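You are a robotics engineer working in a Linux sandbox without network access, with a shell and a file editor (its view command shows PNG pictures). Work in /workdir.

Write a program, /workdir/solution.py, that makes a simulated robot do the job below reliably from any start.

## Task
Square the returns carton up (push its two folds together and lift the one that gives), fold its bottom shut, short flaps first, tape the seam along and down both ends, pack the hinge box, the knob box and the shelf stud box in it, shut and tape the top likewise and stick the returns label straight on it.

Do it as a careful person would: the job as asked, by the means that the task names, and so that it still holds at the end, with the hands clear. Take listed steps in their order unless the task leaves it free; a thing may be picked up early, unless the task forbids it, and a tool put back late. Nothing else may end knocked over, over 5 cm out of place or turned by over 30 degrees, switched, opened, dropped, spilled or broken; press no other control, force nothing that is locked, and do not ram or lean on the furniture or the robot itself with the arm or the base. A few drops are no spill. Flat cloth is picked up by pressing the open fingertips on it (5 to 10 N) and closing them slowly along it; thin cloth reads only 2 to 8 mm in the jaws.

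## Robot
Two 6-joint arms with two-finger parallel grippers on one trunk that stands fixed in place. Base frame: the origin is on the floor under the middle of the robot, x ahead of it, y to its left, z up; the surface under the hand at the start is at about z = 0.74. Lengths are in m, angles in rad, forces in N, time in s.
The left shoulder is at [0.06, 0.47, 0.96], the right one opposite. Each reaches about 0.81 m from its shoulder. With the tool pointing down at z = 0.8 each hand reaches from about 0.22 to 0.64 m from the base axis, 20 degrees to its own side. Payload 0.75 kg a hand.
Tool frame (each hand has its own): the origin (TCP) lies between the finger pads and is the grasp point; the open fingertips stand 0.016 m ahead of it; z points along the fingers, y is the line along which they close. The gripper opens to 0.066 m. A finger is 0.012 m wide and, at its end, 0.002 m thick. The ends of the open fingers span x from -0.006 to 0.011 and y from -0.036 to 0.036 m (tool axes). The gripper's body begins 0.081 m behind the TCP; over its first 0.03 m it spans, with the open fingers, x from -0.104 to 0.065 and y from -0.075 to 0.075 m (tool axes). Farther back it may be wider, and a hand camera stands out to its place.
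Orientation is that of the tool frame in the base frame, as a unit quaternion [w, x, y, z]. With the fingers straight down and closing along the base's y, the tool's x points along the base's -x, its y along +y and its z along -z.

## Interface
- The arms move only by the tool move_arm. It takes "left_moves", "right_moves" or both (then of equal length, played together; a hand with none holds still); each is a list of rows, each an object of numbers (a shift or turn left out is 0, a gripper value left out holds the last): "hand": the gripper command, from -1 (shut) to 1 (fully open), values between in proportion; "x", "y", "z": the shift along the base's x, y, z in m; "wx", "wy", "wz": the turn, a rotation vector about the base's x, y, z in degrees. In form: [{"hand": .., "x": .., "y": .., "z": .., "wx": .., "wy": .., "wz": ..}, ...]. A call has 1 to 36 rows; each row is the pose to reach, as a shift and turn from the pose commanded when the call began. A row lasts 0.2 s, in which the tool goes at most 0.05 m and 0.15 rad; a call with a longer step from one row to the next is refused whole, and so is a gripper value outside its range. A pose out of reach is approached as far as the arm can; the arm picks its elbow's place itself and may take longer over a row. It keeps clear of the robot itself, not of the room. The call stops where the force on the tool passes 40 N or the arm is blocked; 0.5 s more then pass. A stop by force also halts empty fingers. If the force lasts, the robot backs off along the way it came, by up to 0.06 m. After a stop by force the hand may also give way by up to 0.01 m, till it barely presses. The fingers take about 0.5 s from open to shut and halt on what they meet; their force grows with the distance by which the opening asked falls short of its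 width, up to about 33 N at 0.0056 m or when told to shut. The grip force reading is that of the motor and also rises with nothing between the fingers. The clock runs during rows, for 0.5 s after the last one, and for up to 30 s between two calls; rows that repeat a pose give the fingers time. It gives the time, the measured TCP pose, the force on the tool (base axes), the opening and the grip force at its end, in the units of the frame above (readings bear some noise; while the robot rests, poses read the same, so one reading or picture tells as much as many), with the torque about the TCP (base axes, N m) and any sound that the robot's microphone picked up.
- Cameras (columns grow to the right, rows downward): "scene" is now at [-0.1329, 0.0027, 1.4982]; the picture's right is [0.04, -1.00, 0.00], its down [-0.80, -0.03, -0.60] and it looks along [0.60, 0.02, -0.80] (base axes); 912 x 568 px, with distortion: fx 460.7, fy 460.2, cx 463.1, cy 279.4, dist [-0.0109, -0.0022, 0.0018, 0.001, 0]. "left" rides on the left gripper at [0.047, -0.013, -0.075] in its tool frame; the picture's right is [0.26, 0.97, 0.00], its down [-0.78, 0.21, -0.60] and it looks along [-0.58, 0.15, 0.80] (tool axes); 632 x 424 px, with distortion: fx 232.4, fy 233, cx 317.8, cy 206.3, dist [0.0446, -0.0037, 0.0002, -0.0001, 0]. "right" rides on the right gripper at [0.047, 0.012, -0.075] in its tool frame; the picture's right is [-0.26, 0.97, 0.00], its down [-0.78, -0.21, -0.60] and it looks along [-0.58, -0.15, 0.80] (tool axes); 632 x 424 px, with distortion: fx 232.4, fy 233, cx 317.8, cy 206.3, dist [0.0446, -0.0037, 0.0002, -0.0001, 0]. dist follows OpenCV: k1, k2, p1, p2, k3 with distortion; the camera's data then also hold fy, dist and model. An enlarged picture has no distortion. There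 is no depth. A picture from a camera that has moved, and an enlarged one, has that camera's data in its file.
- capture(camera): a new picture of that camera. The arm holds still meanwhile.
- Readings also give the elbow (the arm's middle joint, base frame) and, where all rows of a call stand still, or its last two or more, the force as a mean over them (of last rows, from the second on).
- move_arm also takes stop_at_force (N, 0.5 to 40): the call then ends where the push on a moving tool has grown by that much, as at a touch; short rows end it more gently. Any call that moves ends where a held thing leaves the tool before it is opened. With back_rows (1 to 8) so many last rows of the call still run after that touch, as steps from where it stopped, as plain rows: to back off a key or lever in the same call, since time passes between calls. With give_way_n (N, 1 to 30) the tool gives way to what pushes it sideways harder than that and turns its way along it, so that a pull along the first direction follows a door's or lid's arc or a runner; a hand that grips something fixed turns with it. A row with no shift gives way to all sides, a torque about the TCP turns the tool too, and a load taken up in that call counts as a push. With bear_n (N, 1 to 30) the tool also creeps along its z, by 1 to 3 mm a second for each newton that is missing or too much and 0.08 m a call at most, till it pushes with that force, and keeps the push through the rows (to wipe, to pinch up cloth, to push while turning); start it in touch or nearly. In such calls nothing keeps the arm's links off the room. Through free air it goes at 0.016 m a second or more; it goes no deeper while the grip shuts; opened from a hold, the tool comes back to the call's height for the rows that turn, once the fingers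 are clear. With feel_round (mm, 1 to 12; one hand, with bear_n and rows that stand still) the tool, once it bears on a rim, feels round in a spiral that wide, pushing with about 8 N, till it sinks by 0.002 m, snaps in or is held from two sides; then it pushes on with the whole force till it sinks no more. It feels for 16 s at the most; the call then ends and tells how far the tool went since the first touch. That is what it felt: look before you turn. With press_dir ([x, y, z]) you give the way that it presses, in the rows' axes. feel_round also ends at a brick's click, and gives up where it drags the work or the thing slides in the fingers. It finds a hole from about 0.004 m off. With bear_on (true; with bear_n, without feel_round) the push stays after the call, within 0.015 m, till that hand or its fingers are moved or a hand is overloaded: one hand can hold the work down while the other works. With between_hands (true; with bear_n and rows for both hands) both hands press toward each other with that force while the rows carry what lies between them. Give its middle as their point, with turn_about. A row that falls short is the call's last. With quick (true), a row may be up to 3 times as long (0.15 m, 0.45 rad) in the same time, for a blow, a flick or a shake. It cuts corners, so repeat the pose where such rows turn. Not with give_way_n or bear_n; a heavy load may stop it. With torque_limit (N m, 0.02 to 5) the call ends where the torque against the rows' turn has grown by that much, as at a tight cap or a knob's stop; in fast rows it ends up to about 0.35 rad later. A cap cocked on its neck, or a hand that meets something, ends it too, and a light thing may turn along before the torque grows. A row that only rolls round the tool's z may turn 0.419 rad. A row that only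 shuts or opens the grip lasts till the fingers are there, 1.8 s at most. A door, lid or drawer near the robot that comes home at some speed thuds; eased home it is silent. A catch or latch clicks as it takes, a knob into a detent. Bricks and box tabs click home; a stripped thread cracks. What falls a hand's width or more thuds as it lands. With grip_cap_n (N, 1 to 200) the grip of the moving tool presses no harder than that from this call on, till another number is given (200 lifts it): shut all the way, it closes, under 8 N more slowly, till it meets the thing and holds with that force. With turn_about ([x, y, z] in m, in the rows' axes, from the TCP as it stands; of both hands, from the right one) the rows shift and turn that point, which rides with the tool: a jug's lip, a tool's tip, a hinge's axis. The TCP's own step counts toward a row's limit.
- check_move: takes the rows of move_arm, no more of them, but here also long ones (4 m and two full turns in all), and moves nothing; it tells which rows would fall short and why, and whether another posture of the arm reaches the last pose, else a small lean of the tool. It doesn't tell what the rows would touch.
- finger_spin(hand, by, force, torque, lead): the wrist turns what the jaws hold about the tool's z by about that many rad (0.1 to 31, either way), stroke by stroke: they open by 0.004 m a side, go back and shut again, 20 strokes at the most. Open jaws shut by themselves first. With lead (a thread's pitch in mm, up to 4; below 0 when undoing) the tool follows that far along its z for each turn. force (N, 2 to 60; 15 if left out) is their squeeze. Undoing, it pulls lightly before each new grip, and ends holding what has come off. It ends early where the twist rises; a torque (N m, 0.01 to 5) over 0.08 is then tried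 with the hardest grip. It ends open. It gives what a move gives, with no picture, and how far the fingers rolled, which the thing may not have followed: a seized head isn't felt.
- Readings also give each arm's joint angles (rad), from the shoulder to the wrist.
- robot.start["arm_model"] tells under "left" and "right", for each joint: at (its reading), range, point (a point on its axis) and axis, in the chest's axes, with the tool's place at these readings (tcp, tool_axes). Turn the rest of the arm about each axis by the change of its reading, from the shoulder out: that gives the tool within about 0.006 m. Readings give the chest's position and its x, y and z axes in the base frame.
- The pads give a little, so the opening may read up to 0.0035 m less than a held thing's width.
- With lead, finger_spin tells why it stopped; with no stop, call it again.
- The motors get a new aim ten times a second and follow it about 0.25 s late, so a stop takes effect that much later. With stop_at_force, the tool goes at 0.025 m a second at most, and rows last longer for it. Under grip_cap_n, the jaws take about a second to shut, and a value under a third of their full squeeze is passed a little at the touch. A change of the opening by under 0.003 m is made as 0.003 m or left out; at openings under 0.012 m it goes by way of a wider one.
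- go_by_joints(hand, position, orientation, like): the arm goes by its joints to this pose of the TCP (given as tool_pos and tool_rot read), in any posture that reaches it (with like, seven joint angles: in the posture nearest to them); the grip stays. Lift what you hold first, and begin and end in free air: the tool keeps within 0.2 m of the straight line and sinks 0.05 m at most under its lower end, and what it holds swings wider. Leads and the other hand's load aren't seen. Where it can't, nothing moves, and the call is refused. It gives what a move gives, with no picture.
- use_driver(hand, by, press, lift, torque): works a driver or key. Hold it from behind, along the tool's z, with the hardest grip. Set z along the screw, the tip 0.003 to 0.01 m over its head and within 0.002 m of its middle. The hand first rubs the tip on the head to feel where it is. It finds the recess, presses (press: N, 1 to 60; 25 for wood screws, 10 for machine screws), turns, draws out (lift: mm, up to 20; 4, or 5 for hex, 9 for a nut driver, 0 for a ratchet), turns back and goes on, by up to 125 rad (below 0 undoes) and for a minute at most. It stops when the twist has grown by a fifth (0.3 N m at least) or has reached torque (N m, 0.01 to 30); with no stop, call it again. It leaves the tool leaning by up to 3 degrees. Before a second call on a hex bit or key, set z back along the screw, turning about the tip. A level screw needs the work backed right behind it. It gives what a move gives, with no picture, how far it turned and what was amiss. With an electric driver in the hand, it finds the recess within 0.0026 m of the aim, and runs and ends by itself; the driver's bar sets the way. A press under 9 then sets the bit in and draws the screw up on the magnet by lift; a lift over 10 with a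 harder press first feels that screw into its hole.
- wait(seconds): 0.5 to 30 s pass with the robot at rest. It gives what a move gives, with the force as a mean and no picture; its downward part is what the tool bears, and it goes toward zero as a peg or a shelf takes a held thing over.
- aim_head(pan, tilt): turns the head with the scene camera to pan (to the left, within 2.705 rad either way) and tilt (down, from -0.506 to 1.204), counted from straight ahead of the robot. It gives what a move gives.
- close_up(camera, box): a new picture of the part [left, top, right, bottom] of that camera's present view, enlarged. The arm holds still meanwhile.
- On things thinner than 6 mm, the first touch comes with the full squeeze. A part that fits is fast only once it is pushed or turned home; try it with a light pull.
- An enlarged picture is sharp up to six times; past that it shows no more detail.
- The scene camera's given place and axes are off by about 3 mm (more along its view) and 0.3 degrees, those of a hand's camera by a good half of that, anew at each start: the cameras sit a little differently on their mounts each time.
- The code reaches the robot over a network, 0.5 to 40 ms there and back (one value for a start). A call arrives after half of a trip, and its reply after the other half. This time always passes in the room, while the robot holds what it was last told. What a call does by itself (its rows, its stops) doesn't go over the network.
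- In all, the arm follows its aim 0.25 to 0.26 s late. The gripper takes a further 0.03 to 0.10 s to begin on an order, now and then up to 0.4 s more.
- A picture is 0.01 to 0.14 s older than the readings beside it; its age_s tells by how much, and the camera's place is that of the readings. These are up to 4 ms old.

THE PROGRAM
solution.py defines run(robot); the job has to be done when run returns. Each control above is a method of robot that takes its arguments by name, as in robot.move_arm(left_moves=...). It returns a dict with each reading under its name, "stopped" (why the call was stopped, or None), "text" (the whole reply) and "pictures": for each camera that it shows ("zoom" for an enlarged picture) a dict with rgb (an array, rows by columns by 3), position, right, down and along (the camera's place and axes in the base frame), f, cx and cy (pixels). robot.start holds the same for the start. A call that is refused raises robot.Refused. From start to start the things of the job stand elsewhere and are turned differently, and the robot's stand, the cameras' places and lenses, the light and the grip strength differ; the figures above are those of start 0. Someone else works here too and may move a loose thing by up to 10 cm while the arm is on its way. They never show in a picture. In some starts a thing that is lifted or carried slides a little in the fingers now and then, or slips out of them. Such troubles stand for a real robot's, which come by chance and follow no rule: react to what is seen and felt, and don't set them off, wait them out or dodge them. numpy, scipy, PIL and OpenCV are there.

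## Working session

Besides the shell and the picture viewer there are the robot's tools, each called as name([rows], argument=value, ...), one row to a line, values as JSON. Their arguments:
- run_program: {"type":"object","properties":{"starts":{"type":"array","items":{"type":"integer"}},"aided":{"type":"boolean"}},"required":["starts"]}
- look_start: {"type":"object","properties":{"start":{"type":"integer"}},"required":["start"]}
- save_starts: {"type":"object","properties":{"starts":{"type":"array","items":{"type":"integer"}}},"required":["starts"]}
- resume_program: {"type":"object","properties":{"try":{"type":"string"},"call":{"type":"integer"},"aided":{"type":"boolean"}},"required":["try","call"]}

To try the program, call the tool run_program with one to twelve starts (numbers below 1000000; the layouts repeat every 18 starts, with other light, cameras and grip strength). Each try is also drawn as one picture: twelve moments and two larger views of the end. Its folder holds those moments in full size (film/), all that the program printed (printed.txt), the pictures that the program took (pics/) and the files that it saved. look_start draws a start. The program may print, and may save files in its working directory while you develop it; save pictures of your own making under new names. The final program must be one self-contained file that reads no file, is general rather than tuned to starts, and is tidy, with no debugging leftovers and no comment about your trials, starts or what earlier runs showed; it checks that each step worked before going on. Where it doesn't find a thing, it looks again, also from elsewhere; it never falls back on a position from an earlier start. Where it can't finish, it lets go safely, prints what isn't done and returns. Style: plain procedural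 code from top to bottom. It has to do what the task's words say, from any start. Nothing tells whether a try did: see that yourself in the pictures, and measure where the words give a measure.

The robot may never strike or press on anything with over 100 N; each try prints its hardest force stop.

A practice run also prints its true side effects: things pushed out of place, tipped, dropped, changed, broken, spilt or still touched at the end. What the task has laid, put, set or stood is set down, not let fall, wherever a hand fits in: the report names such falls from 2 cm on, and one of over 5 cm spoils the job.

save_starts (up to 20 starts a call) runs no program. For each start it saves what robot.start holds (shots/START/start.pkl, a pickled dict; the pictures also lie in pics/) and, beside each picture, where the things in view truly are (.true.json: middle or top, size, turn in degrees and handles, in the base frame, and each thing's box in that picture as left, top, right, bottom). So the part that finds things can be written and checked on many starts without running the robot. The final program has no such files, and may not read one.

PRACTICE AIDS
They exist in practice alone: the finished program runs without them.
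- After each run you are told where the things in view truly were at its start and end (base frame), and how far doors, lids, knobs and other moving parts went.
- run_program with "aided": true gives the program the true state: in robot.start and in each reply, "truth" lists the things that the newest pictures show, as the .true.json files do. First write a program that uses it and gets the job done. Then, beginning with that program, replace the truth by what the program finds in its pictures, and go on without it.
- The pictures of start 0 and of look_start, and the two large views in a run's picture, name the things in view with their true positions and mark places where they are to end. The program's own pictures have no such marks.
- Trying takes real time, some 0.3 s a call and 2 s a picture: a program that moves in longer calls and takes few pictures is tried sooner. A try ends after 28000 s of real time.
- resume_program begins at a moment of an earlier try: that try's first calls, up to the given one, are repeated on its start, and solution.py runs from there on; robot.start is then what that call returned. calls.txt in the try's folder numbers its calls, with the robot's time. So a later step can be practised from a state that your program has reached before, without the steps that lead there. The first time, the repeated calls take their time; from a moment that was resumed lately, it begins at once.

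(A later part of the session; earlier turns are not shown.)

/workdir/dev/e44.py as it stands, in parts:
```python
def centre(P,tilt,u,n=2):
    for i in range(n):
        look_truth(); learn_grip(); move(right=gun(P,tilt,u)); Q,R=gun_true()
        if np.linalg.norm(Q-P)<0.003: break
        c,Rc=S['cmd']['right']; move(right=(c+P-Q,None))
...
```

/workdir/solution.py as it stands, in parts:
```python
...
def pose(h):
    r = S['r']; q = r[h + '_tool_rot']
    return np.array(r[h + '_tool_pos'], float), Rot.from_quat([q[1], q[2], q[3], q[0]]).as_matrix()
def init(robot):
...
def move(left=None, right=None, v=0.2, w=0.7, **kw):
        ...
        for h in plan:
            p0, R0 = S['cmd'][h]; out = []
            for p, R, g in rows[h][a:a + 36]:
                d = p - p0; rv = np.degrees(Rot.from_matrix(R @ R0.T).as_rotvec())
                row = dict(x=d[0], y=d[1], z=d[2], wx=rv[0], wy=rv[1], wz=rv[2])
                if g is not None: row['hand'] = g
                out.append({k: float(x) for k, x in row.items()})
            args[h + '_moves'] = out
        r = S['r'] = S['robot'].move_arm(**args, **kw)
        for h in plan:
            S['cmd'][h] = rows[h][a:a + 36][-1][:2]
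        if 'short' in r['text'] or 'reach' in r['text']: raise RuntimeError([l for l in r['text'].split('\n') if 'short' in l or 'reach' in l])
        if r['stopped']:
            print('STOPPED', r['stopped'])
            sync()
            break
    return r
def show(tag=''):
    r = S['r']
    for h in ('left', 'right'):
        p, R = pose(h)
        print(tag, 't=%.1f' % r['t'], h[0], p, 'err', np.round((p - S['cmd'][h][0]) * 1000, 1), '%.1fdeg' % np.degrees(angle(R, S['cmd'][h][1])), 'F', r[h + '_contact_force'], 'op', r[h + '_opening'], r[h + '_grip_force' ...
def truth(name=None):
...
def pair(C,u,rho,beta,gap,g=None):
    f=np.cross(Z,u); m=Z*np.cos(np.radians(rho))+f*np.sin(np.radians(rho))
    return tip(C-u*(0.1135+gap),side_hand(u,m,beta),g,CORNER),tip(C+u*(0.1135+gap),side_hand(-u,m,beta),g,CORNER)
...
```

View /workdir/m.png

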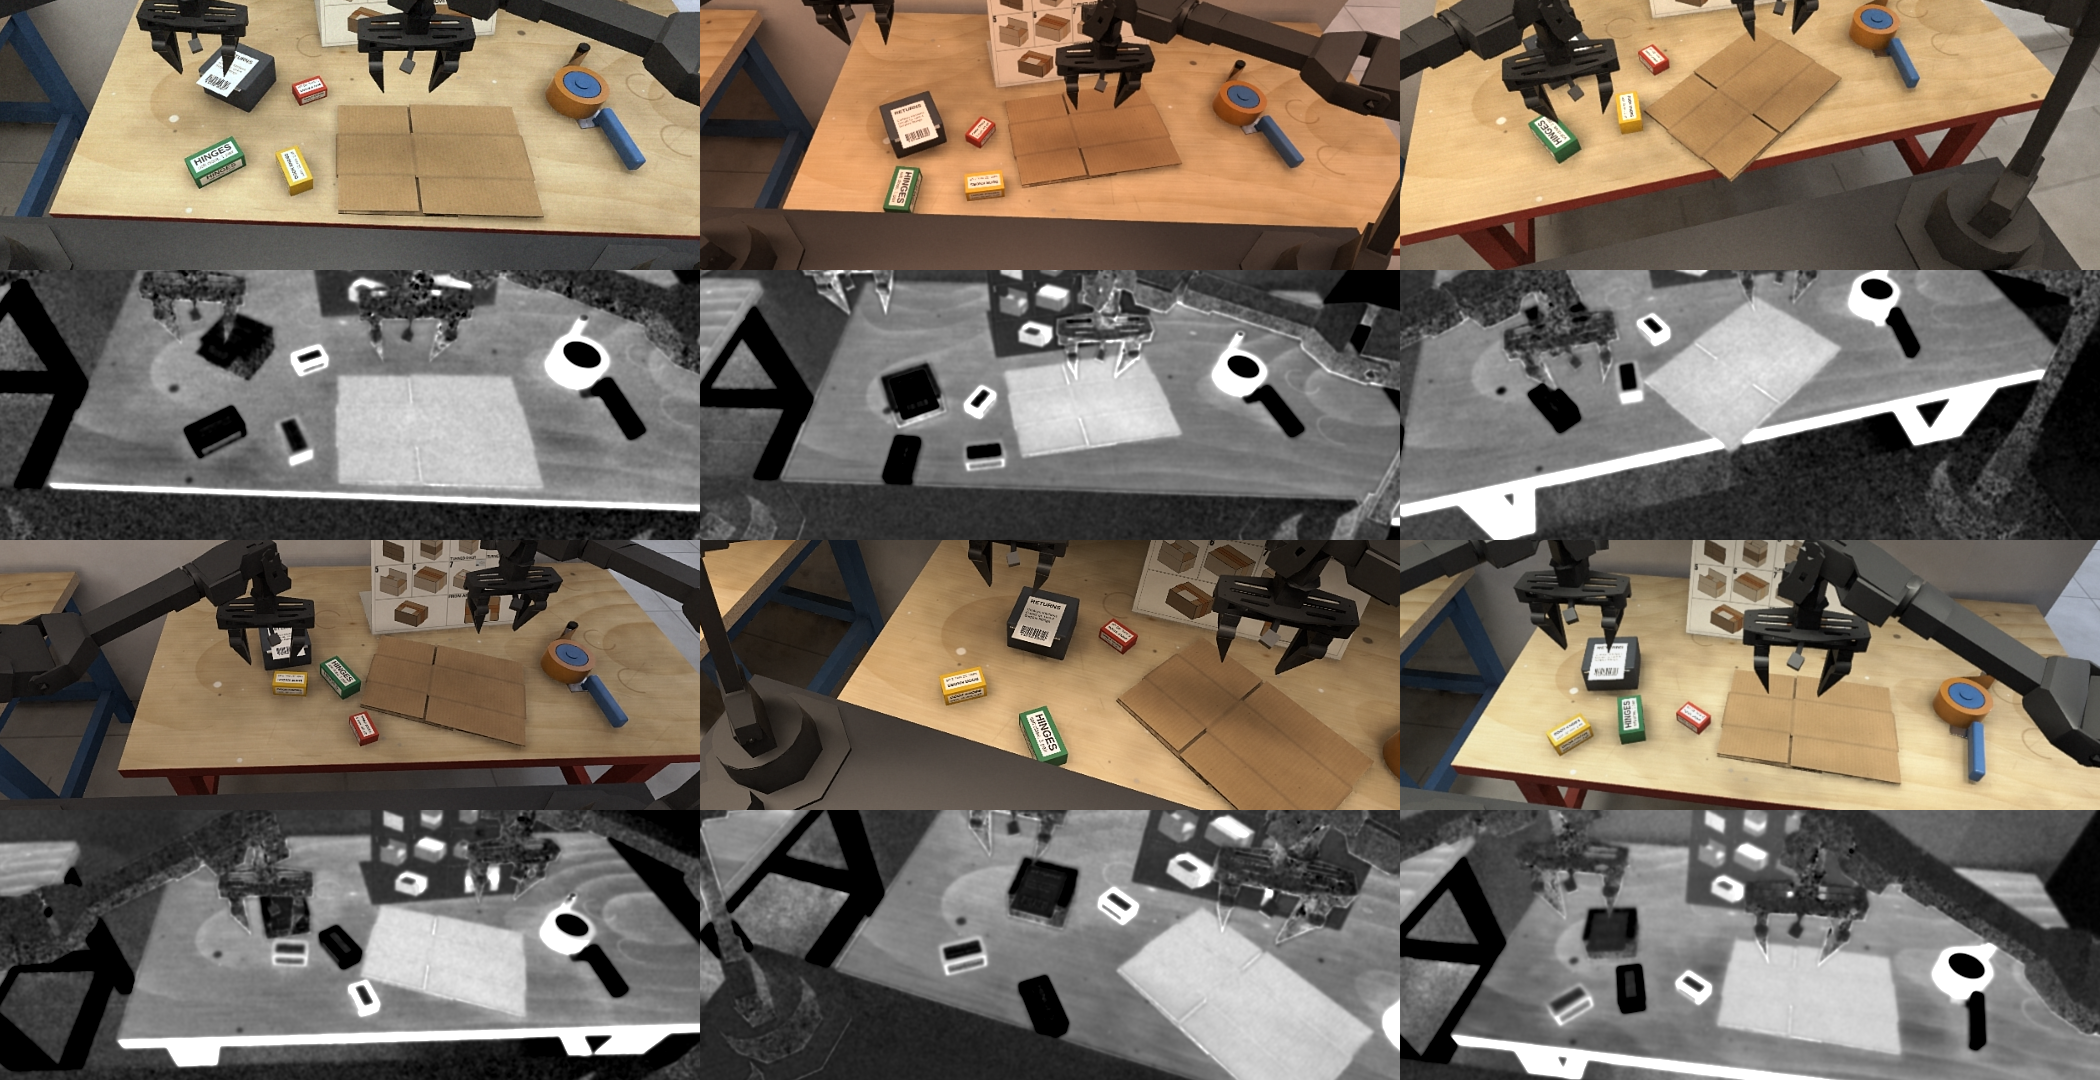

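```bash
mkdir -p /workdir/src && cd /workdir && cat > src/a_base.py <<'E'
"""Squares up, packs, tapes and labels a returns carton with two arms.

Lengths are in metres and angles in degrees, joint angles in radians. A pose is
(TCP position, tool axes as columns, gripper command or None). For the carton,
u runs along its seam and n points to the left of u. A step that cannot go on
raises RuntimeError; run() then lets go and prints what is left undone.
"""
import cv2
import numpy as np
from scipy.optimize import least_squares
from scipy.spatial.transform import Rotation

X, Y, Z = np.eye(3)
FLAT = np.array([1.0, 1.0, 0.0])
HANDS = ('left', 'right')
SIDE = {'left': 1, 'right': -1}
TABLE = 0.74

# The arm: upper arm, forearm, wrist to TCP, and the bend in the upper arm.
UPPER, FORE, TOOL, BEND = 0.3059, 0.3, 0.2, 0.1974
TIP = np.array([0.0, 0.0, 0.016])
TIP_EDGE = np.array([0.011, 0.0, 0.016])
GRIPPER = np.array(
    [(x, s * y, z) for s in (1, -1) for x, y, z in (
        (0.03, 0.075, -0.081), (-0.03, 0.075, -0.081), (0.03, 0.075, -0.105), (-0.03, 0.075, -0.105),
        (0.065, 0.025, -0.075), (-0.104, 0.022, -0.081), (-0.12, 0.022, -0.14), (-0.065, 0.022, -0.1),
        (0.04, 0.04, -0.16), (0.04, 0.04, -0.23), (-0.04, 0.04, -0.23))])
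FINGERS = np.array(
    [(x, s * y, z) for s in (1, -1) for x, y, z in (
        (0.002, 0.003, 0.016), (0.002, 0.01, -0.02), (0.025, 0.018, -0.055), (-0.025, 0.018, -0.055))])

# The robot, its last readings, the commanded poses and all that has been seen.
S = {}


# ---------------------------------------------------------------- geometry

def vec(*values):
    return np.array(values, float)


def unit(v):
    return np.asarray(v, float) / np.linalg.norm(v)


def sin(degrees):
    return np.sin(np.radians(degrees))


def cos(degrees):
    return np.cos(np.radians(degrees))


def heading(degrees):
    return vec(cos(degrees), sin(degrees), 0)


def bearing(v):
    return np.degrees(np.arctan2(v[1], v[0]))


def wrap(degrees, period=360):
    return (degrees + period / 2) % period - period / 2


def turn(axis, degrees):
    return Rotation.from_rotvec(unit(axis) * np.radians(degrees)).as_matrix()


def turn_between(a, b):
    """Rotation vector (radians) that takes axes a to axes b."""
    return Rotation.from_matrix(b @ a.T).as_rotvec()


def part_turn(a, b, share):
    return Rotation.from_rotvec(turn_between(a, b) * share).as_matrix() @ a


def at_height(p, z):
    return vec(p[0], p[1], z)


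def axes(z, x):
    """Tool axes with the fingers along z and the tool's x as near to x as can be."""
    z = unit(z)
    x = unit(x - z * (x @ z))
    return np.column_stack([x, np.cross(z, x), z])


def leaning(way, lean):
    """Fingers down, tipped by lean toward the level direction way, closing across it."""
    return axes(way * sin(lean) - Z * cos(lean), -way * cos(lean) - Z * sin(lean))


def tip_at(point, R, grip=None, spot=TIP):
    """The pose that puts a spot of the tool on a point."""
    return point - R @ spot, R, grip


def shifted(pose, by):
    return pose[0] + by, pose[1], pose[2]


def gripping(pose, grip):
    return pose[0], pose[1], grip


def jaws(width):
    """Gripper command for an opening."""
    return float(np.clip(width / 0.033 - 1, -1, 1))


# ------------------------------------------------- kinematics and clearance

def shoulder(hand):
    return vec(0.06, 0.47 * SIDE[hand], 0.96)


def joints(hand, P, R):
    """Azimuth, the slopes of upper arm and forearm and the three wrist angles; and the wrist's distance."""
    wrist = P - TOOL * R[..., 2] - shoulder(hand)
    reach = np.linalg.norm(wrist, axis=-1)
    d = np.clip(reach, 0.05, UPPER + FORE - 1e-4)
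    azimuth = np.arctan2(wrist[..., 1], wrist[..., 0])
    slope = np.arctan2(np.hypot(wrist[..., 0], wrist[..., 1]), wrist[..., 2])
    upper = slope - np.arccos((UPPER ** 2 + d * d - FORE ** 2) / (2 * UPPER * d))
    fore = slope + np.arccos((FORE ** 2 + d * d - UPPER ** 2) / (2 * FORE * d))
    base = Rotation.from_euler('ZY', np.stack([azimuth, fore], -1).reshape(-1, 2)).as_matrix()
    M = np.swapaxes(base.reshape(azimuth.shape + (3, 3)), -1, -2) @ R
    return np.stack([azimuth, upper, fore, np.arctan2(M[..., 1, 2], M[..., 0, 2]),
                     np.arccos(np.clip(M[..., 2, 2], -1, 1)), np.arctan2(M[..., 2, 1], -M[..., 2, 0])], -1), reach


def tool_pose(hand, q):
    R = Rotation.from_euler('ZY', q[[0, 2]]).as_matrix() @ Rotation.from_euler('ZYZ', q[3:]).as_matrix()
    out = UPPER * np.sin(q[1]) + FORE * np.sin(q[2])
    up = UPPER * np.cos(q[1]) + FORE * np.cos(q[2])
    return shoulder(hand) + vec(out * np.cos(q[0]), out * np.sin(q[0]), up) + TOOL * R[:, 2], R, None


def block(centre, yaw, length, width, top):
    """An obstacle that stands on the table."""
    return vec(centre[0], centre[1], yaw, length / 2, width / 2, top)


def distance(points, blocks):
    """Distance of each point from the nearest block, below zero inside."""
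    nearest = np.full(points.shape[:-1], 1.0)
    for x, y, yaw, a, b, top in blocks:
        dx, dy = points[..., 0] - x, points[..., 1] - y
        gaps = np.stack([np.abs(dx * cos(yaw) + dy * sin(yaw)) - a,
                         np.abs(dy * cos(yaw) - dx * sin(yaw)) - b, points[..., 2] - top])
        nearest = np.minimum(nearest, np.sqrt((np.maximum(gaps, 0) ** 2).sum(0)) + np.minimum(gaps.max(0), 0))
    return nearest


def obstacles(*but):
    return [b for name, blocks in S['blocks'].items() if name not in but for b in blocks]


def hand_points(poses, load=()):
    """Points on the gripper, and on what it holds, for each pose."""
    clouds = []
    for p, R, grip in poses:
        fingers = FINGERS + np.sign(FINGERS) * Y * 0.0165 * (1 + (1 if grip is None else grip))
        clouds.append(p + np.vstack([GRIPPER, fingers, np.reshape(load, (-1, 3))]) @ R.T)
    return np.array(clouds)


def ease(hand, poses, blocks=(), shifts=np.zeros((1, 3)), load=()):
    """Least margin of the poses to the arm's limits and to the blocks, for each shift of them all."""
    P = np.array([pose[0] for pose in poses]) + shifts[:, None]
    q, reach = joints(hand, P, np.array([pose[1] for pose in poses]))
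    margins = [UPPER + FORE - 0.003 - reach, reach - 0.2, 0.15 * (3.0 - np.abs(q[..., 3])),
               0.15 * (3.0 - np.abs(q[..., 5])), 0.15 * (2.17 - q[..., 4]), 0.15 * (q[..., 4] - 0.15),
               0.15 * (1.21 + BEND - q[..., 1]),
               distance(hand_points(poses, load) + shifts[:, None, None], blocks).min(-1)]
    return np.min(margins, axis=(0, 2))


def ease_both(pairs, blocks=(), shifts=np.zeros((1, 3))):
    return np.minimum(*[ease(hand, [pair[i] for pair in pairs], blocks, shifts) for i, hand in enumerate(HANDS)])


# ------------------------------------------------------------------ motion

def call(control, **arguments):
    robot = S['robot']
    try:
        reply = getattr(robot, control)(**arguments)
    except robot.Refused as refusal:
        raise RuntimeError('the robot refused %s: %s' % (control, refusal))
    if 'left_tool_pos' in reply:
        S['reading'] = reply
    return reply


def measured(hand):
    w, x, y, z = S['reading'][hand + '_tool_rot']
    return vec(*S['reading'][hand + '_tool_pos']), Rotation.from_quat([x, y, z, w]).as_matrix(), None


def opening(hand):
    return S['reading'][hand + '_opening']


def aim(hand, by=(0, 0, 0), grip=None):
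    """The pose that the hand was last sent to, without its trim, shifted by some."""
    (p, R), (dp, dR) = S['command'][hand], S['trim'][hand]
    return p - dp + by, dR.T @ R, grip


def lag(hand):
    return S['command'][hand][0] - measured(hand)[0]


def move(left=None, right=None, speed=0.2, spin=40, **options):
    """Takes the hands through their poses in straight lines, in step. False if the robot stopped short."""
    ways = {hand: way if isinstance(way, list) else [way] for hand, way in zip(HANDS, (left, right)) if way}
    rows = {hand: [] for hand in ways}
    last = {hand: S['command'][hand] for hand in ways}
    for i in range(max(map(len, ways.values()))):
        goals = {}
        for hand, way in ways.items():
            p, R, grip = way[min(i, len(way) - 1)]
            goals[hand] = p + S['trim'][hand][0], S['trim'][hand][1] @ R, grip
        steps = max(1, int(np.ceil(5 * max(
            max(np.linalg.norm(p - last[hand][0]) / speed,
                np.degrees(np.linalg.norm(turn_between(last[hand][1], R))) / spin)
            for hand, (p, R, _) in goals.items()) - 1e-6)))
        for hand, (p, R, grip) in goals.items():
            p0, R0 = last[hand]
            rows[hand] += [(p0 + (p - p0) * k / steps, part_turn(R0, R, k / steps), grip) for k in range(1, steps + 1)]
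            last[hand] = p, R
    for first in range(0, max(map(len, rows.values())), 36):
        arguments = {}
        for hand in ways:
            p0, R0 = S['command'][hand]
            arguments[hand + '_moves'] = [
                dict(zip(('x', 'y', 'z', 'wx', 'wy', 'wz'), np.r_[p - p0, np.degrees(turn_between(R0, R))].tolist()),
                     **({} if grip is None else {'hand': float(grip)}))
                for p, R, grip in rows[hand][first:first + 36]]
        reply = call('move_arm', **arguments, **options)
        if reply['stopped'] or 'short by' in reply['text']:
            for hand in HANDS if reply['stopped'] else ways:
                S['command'][hand] = measured(hand)[:2]
                S['trim'][hand] = np.zeros(3), np.eye(3)
            return False
        for hand in ways:
            S['command'][hand] = rows[hand][first:first + 36][-1][:2]
    return True


def move_both(pairs, **options):
    return move([pair[0] for pair in pairs], [pair[1] for pair in pairs], **options)


def nudge(hands, by, **options):
    return move(**{hand: aim(hand, by) for hand in hands}, **options)


def grip(hands, command, force=200):
    return move(**{hand: [aim(hand, grip=command)] * 5 for hand in hands}, grip_cap_n=force)


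def retrim(hand, dp, dR=np.eye(3)):
    """Adds to the offset that the hand's later poses get, and gives the pose to send it to anew."""
    goal = aim(hand)
    S['trim'][hand] = S['trim'][hand][0] + dp, dR @ S['trim'][hand][1]
    return goal


def settle(hands):
    """Trims the command until the soft arm reads where it was sent."""
    for _ in range(2):
        goals = {}
        for hand in hands:
            (p, R, _), (at, has, _) = aim(hand), measured(hand)
            if np.linalg.norm(p - at) > 0.003 or np.linalg.norm(turn_between(has, R)) > 0.03:
                goals[hand] = retrim(hand, np.clip(p - at, -0.035, 0.035), R @ has.T)
        if not goals:
            return
        move(**goals)


def swing(hand, start, end):
    """Poses from start to end with all joints turning evenly."""
    a, b = joints(hand, *start[:2])[0], joints(hand, *end[:2])[0]
    poses = [tool_pose(hand, a + (b - a) * share) for share in np.linspace(0, 1, 81)]
    kept = [start]
    for pose, ahead in zip(poses[1:], poses[2:]):
        if (np.linalg.norm(ahead[0] - kept[-1][0]) > 0.04
                or np.linalg.norm(turn_between(kept[-1][1], ahead[1])) > 0.139):
            kept.append(pose)
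    return kept[1:] + [end]


def raised(hand, pose, by):
    """The pose lifted, and drawn in toward the shoulder as far as the reach demands."""
    wrist = pose[0] + Z * by - TOOL * pose[1][:, 2] - shoulder(hand)
    excess = np.hypot(*wrist[:2]) - np.sqrt(max(0.598 ** 2 - wrist[2] ** 2, 0.04))
    return shifted(pose, Z * by - unit(wrist * FLAT) * max(excess, 0)) if by else pose


def route(hand, goal):
    """A way to the goal over all obstacles: up as far as needed, across and down."""
    start, load = aim(hand), S['load'][hand]
    blocks = obstacles() + [block(X, 0, 4, 4, TABLE)]
    room = lambda poses: distance(hand_points(poses, load), blocks).min()
    wanted = min(0.03, room([start]) - 0.002, room([goal]) - 0.002)
    best = None
    for up, down in sorted(((a, b) for a in (0, 0.05, 0.1, 0.16, 0.24) for b in (0, 0.05, 0.1, 0.16, 0.24)), key=sum):
        stations = [start, raised(hand, start, up), raised(hand, goal, down), goal]
        way = [pose for a, b in zip(stations, stations[1:]) if a is not b for pose in swing(hand, a, b)]
        clear = room(way)
        if best is None or clear > best[0] + 0.002:
            best = clear, way
        if clear >= wanted:
            break
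    return [gripping(pose, goal[2]) for pose in best[1]]


def travel(left=None, right=None, exact=True):
    """Brings the hands to poses in free air."""
    goals = {hand: goal for hand, goal in zip(HANDS, (left, right)) if goal}
    for hand in goals:
        S['trim'][hand] = np.zeros(3), np.eye(3)
    if not move(**{hand: route(hand, goal) for hand, goal in goals.items()}, speed=0.24, spin=42):
        raise RuntimeError('an arm was stopped on its way')
    if exact:
        settle(goals)


def rest_pose(hand):
    out = heading(35 * SIDE[hand])
    return at_height(shoulder(hand) + out * 0.27, 1.03), leaning(out, 0), 1


def stand_clear(hands=HANDS):
    travel(**{hand: rest_pose(hand) for hand in hands}, exact=False)


def press(hands, way, depth, most=0.07):
    """Advances the hands from free air until each is held back by depth. False if one meets nothing."""
    nudge(hands, way * 0.008, speed=0.05)
    free = {hand: lag(hand) @ way for hand in hands}
    for _ in range(int(most / 0.006)):
        steps = {}
        for hand in hands:
            held = lag(hand) @ way - free[hand]
            if held < depth - 0.002:
                steps[hand] = aim(hand, way * (depth - held if held > 0.003 else max(depth, 0.006)))
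                most -= (steps[hand][0] - aim(hand)[0]) @ way / len(hands)
        if not steps:
            return True
        if most < 0 or not move(**steps, speed=0.05):
            break
    return False


def start_up(robot):
    S.update(robot=robot, reading=robot.start, load={hand: () for hand in HANDS})
    S['command'] = {hand: measured(hand)[:2] for hand in HANDS}
    S['trim'] = {hand: (np.zeros(3), np.eye(3)) for hand in HANDS}
    S['blocks'] = {'robot': [block((-0.1, 0), 0, 0.57, 1.4, 0.83)]
                   + [block(shoulder(hand), 0, 0.14, 0.14, 1.0) for hand in HANDS]}
E
cat > dev/s1.py <<'E'
import pickle
def run(robot):
    start_up(robot); stand_clear()
    r=call('aim_head',pan=-0.1,tilt=0.9); out=[]
    r=call('capture',camera='scene'); out.append((r['pictures']['scene'],r.get('truth')))
    print(sorted(k for k in r if k!='truth'))
    for box in ([200,130,520,400],[390,130,830,400]):
        r=call('close_up',camera='scene',box=box); out.append((r['pictures']['zoom'],r.get('truth')))
    pickle.dump(out,open('survey.pkl','wb'))
E
cat src/a_base.py dev/s1.py > solution.py; python3 - <<'E'
import pickle,numpy as np
exec(open('/workdir/solution.py').read())
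np.set_printoptions(precision=3,suppress=True)
class Rb: pass
r=Rb(); r.start=pickle.load(open('/workdir/shots/0/start.pkl','rb')); start_up(r)
for h in HANDS:
    q,d=joints(h,*measured(h)[:2]); print(q,d,tool_pose(h,q)[0]-measured(h)[0],r.start[h+'_joint angles'])
    w=route(h,rest_pose(h)); print(len(w),w[-1][0],ease(h,w,obstacles()))
E
```

```text
[-0.729  0.425  1.744 -0.005  1.417 -0.726] 0.4787547973596385 [-0.  0.  0.] [0.73, 0.229, 0.0, 1.517, 0.003, 1.417, 0.728]
14 [0.281 0.625 1.03 ] [0.107]
[0.917 0.538 1.655 0.002 1.511 0.911] 0.5139703987975287 [-0. -0.  0.] [0.918, 0.34, 0.0, 1.314, 0.002, 1.51, 0.911]
17 [ 0.281 -0.625  1.03 ] [0.094]
```

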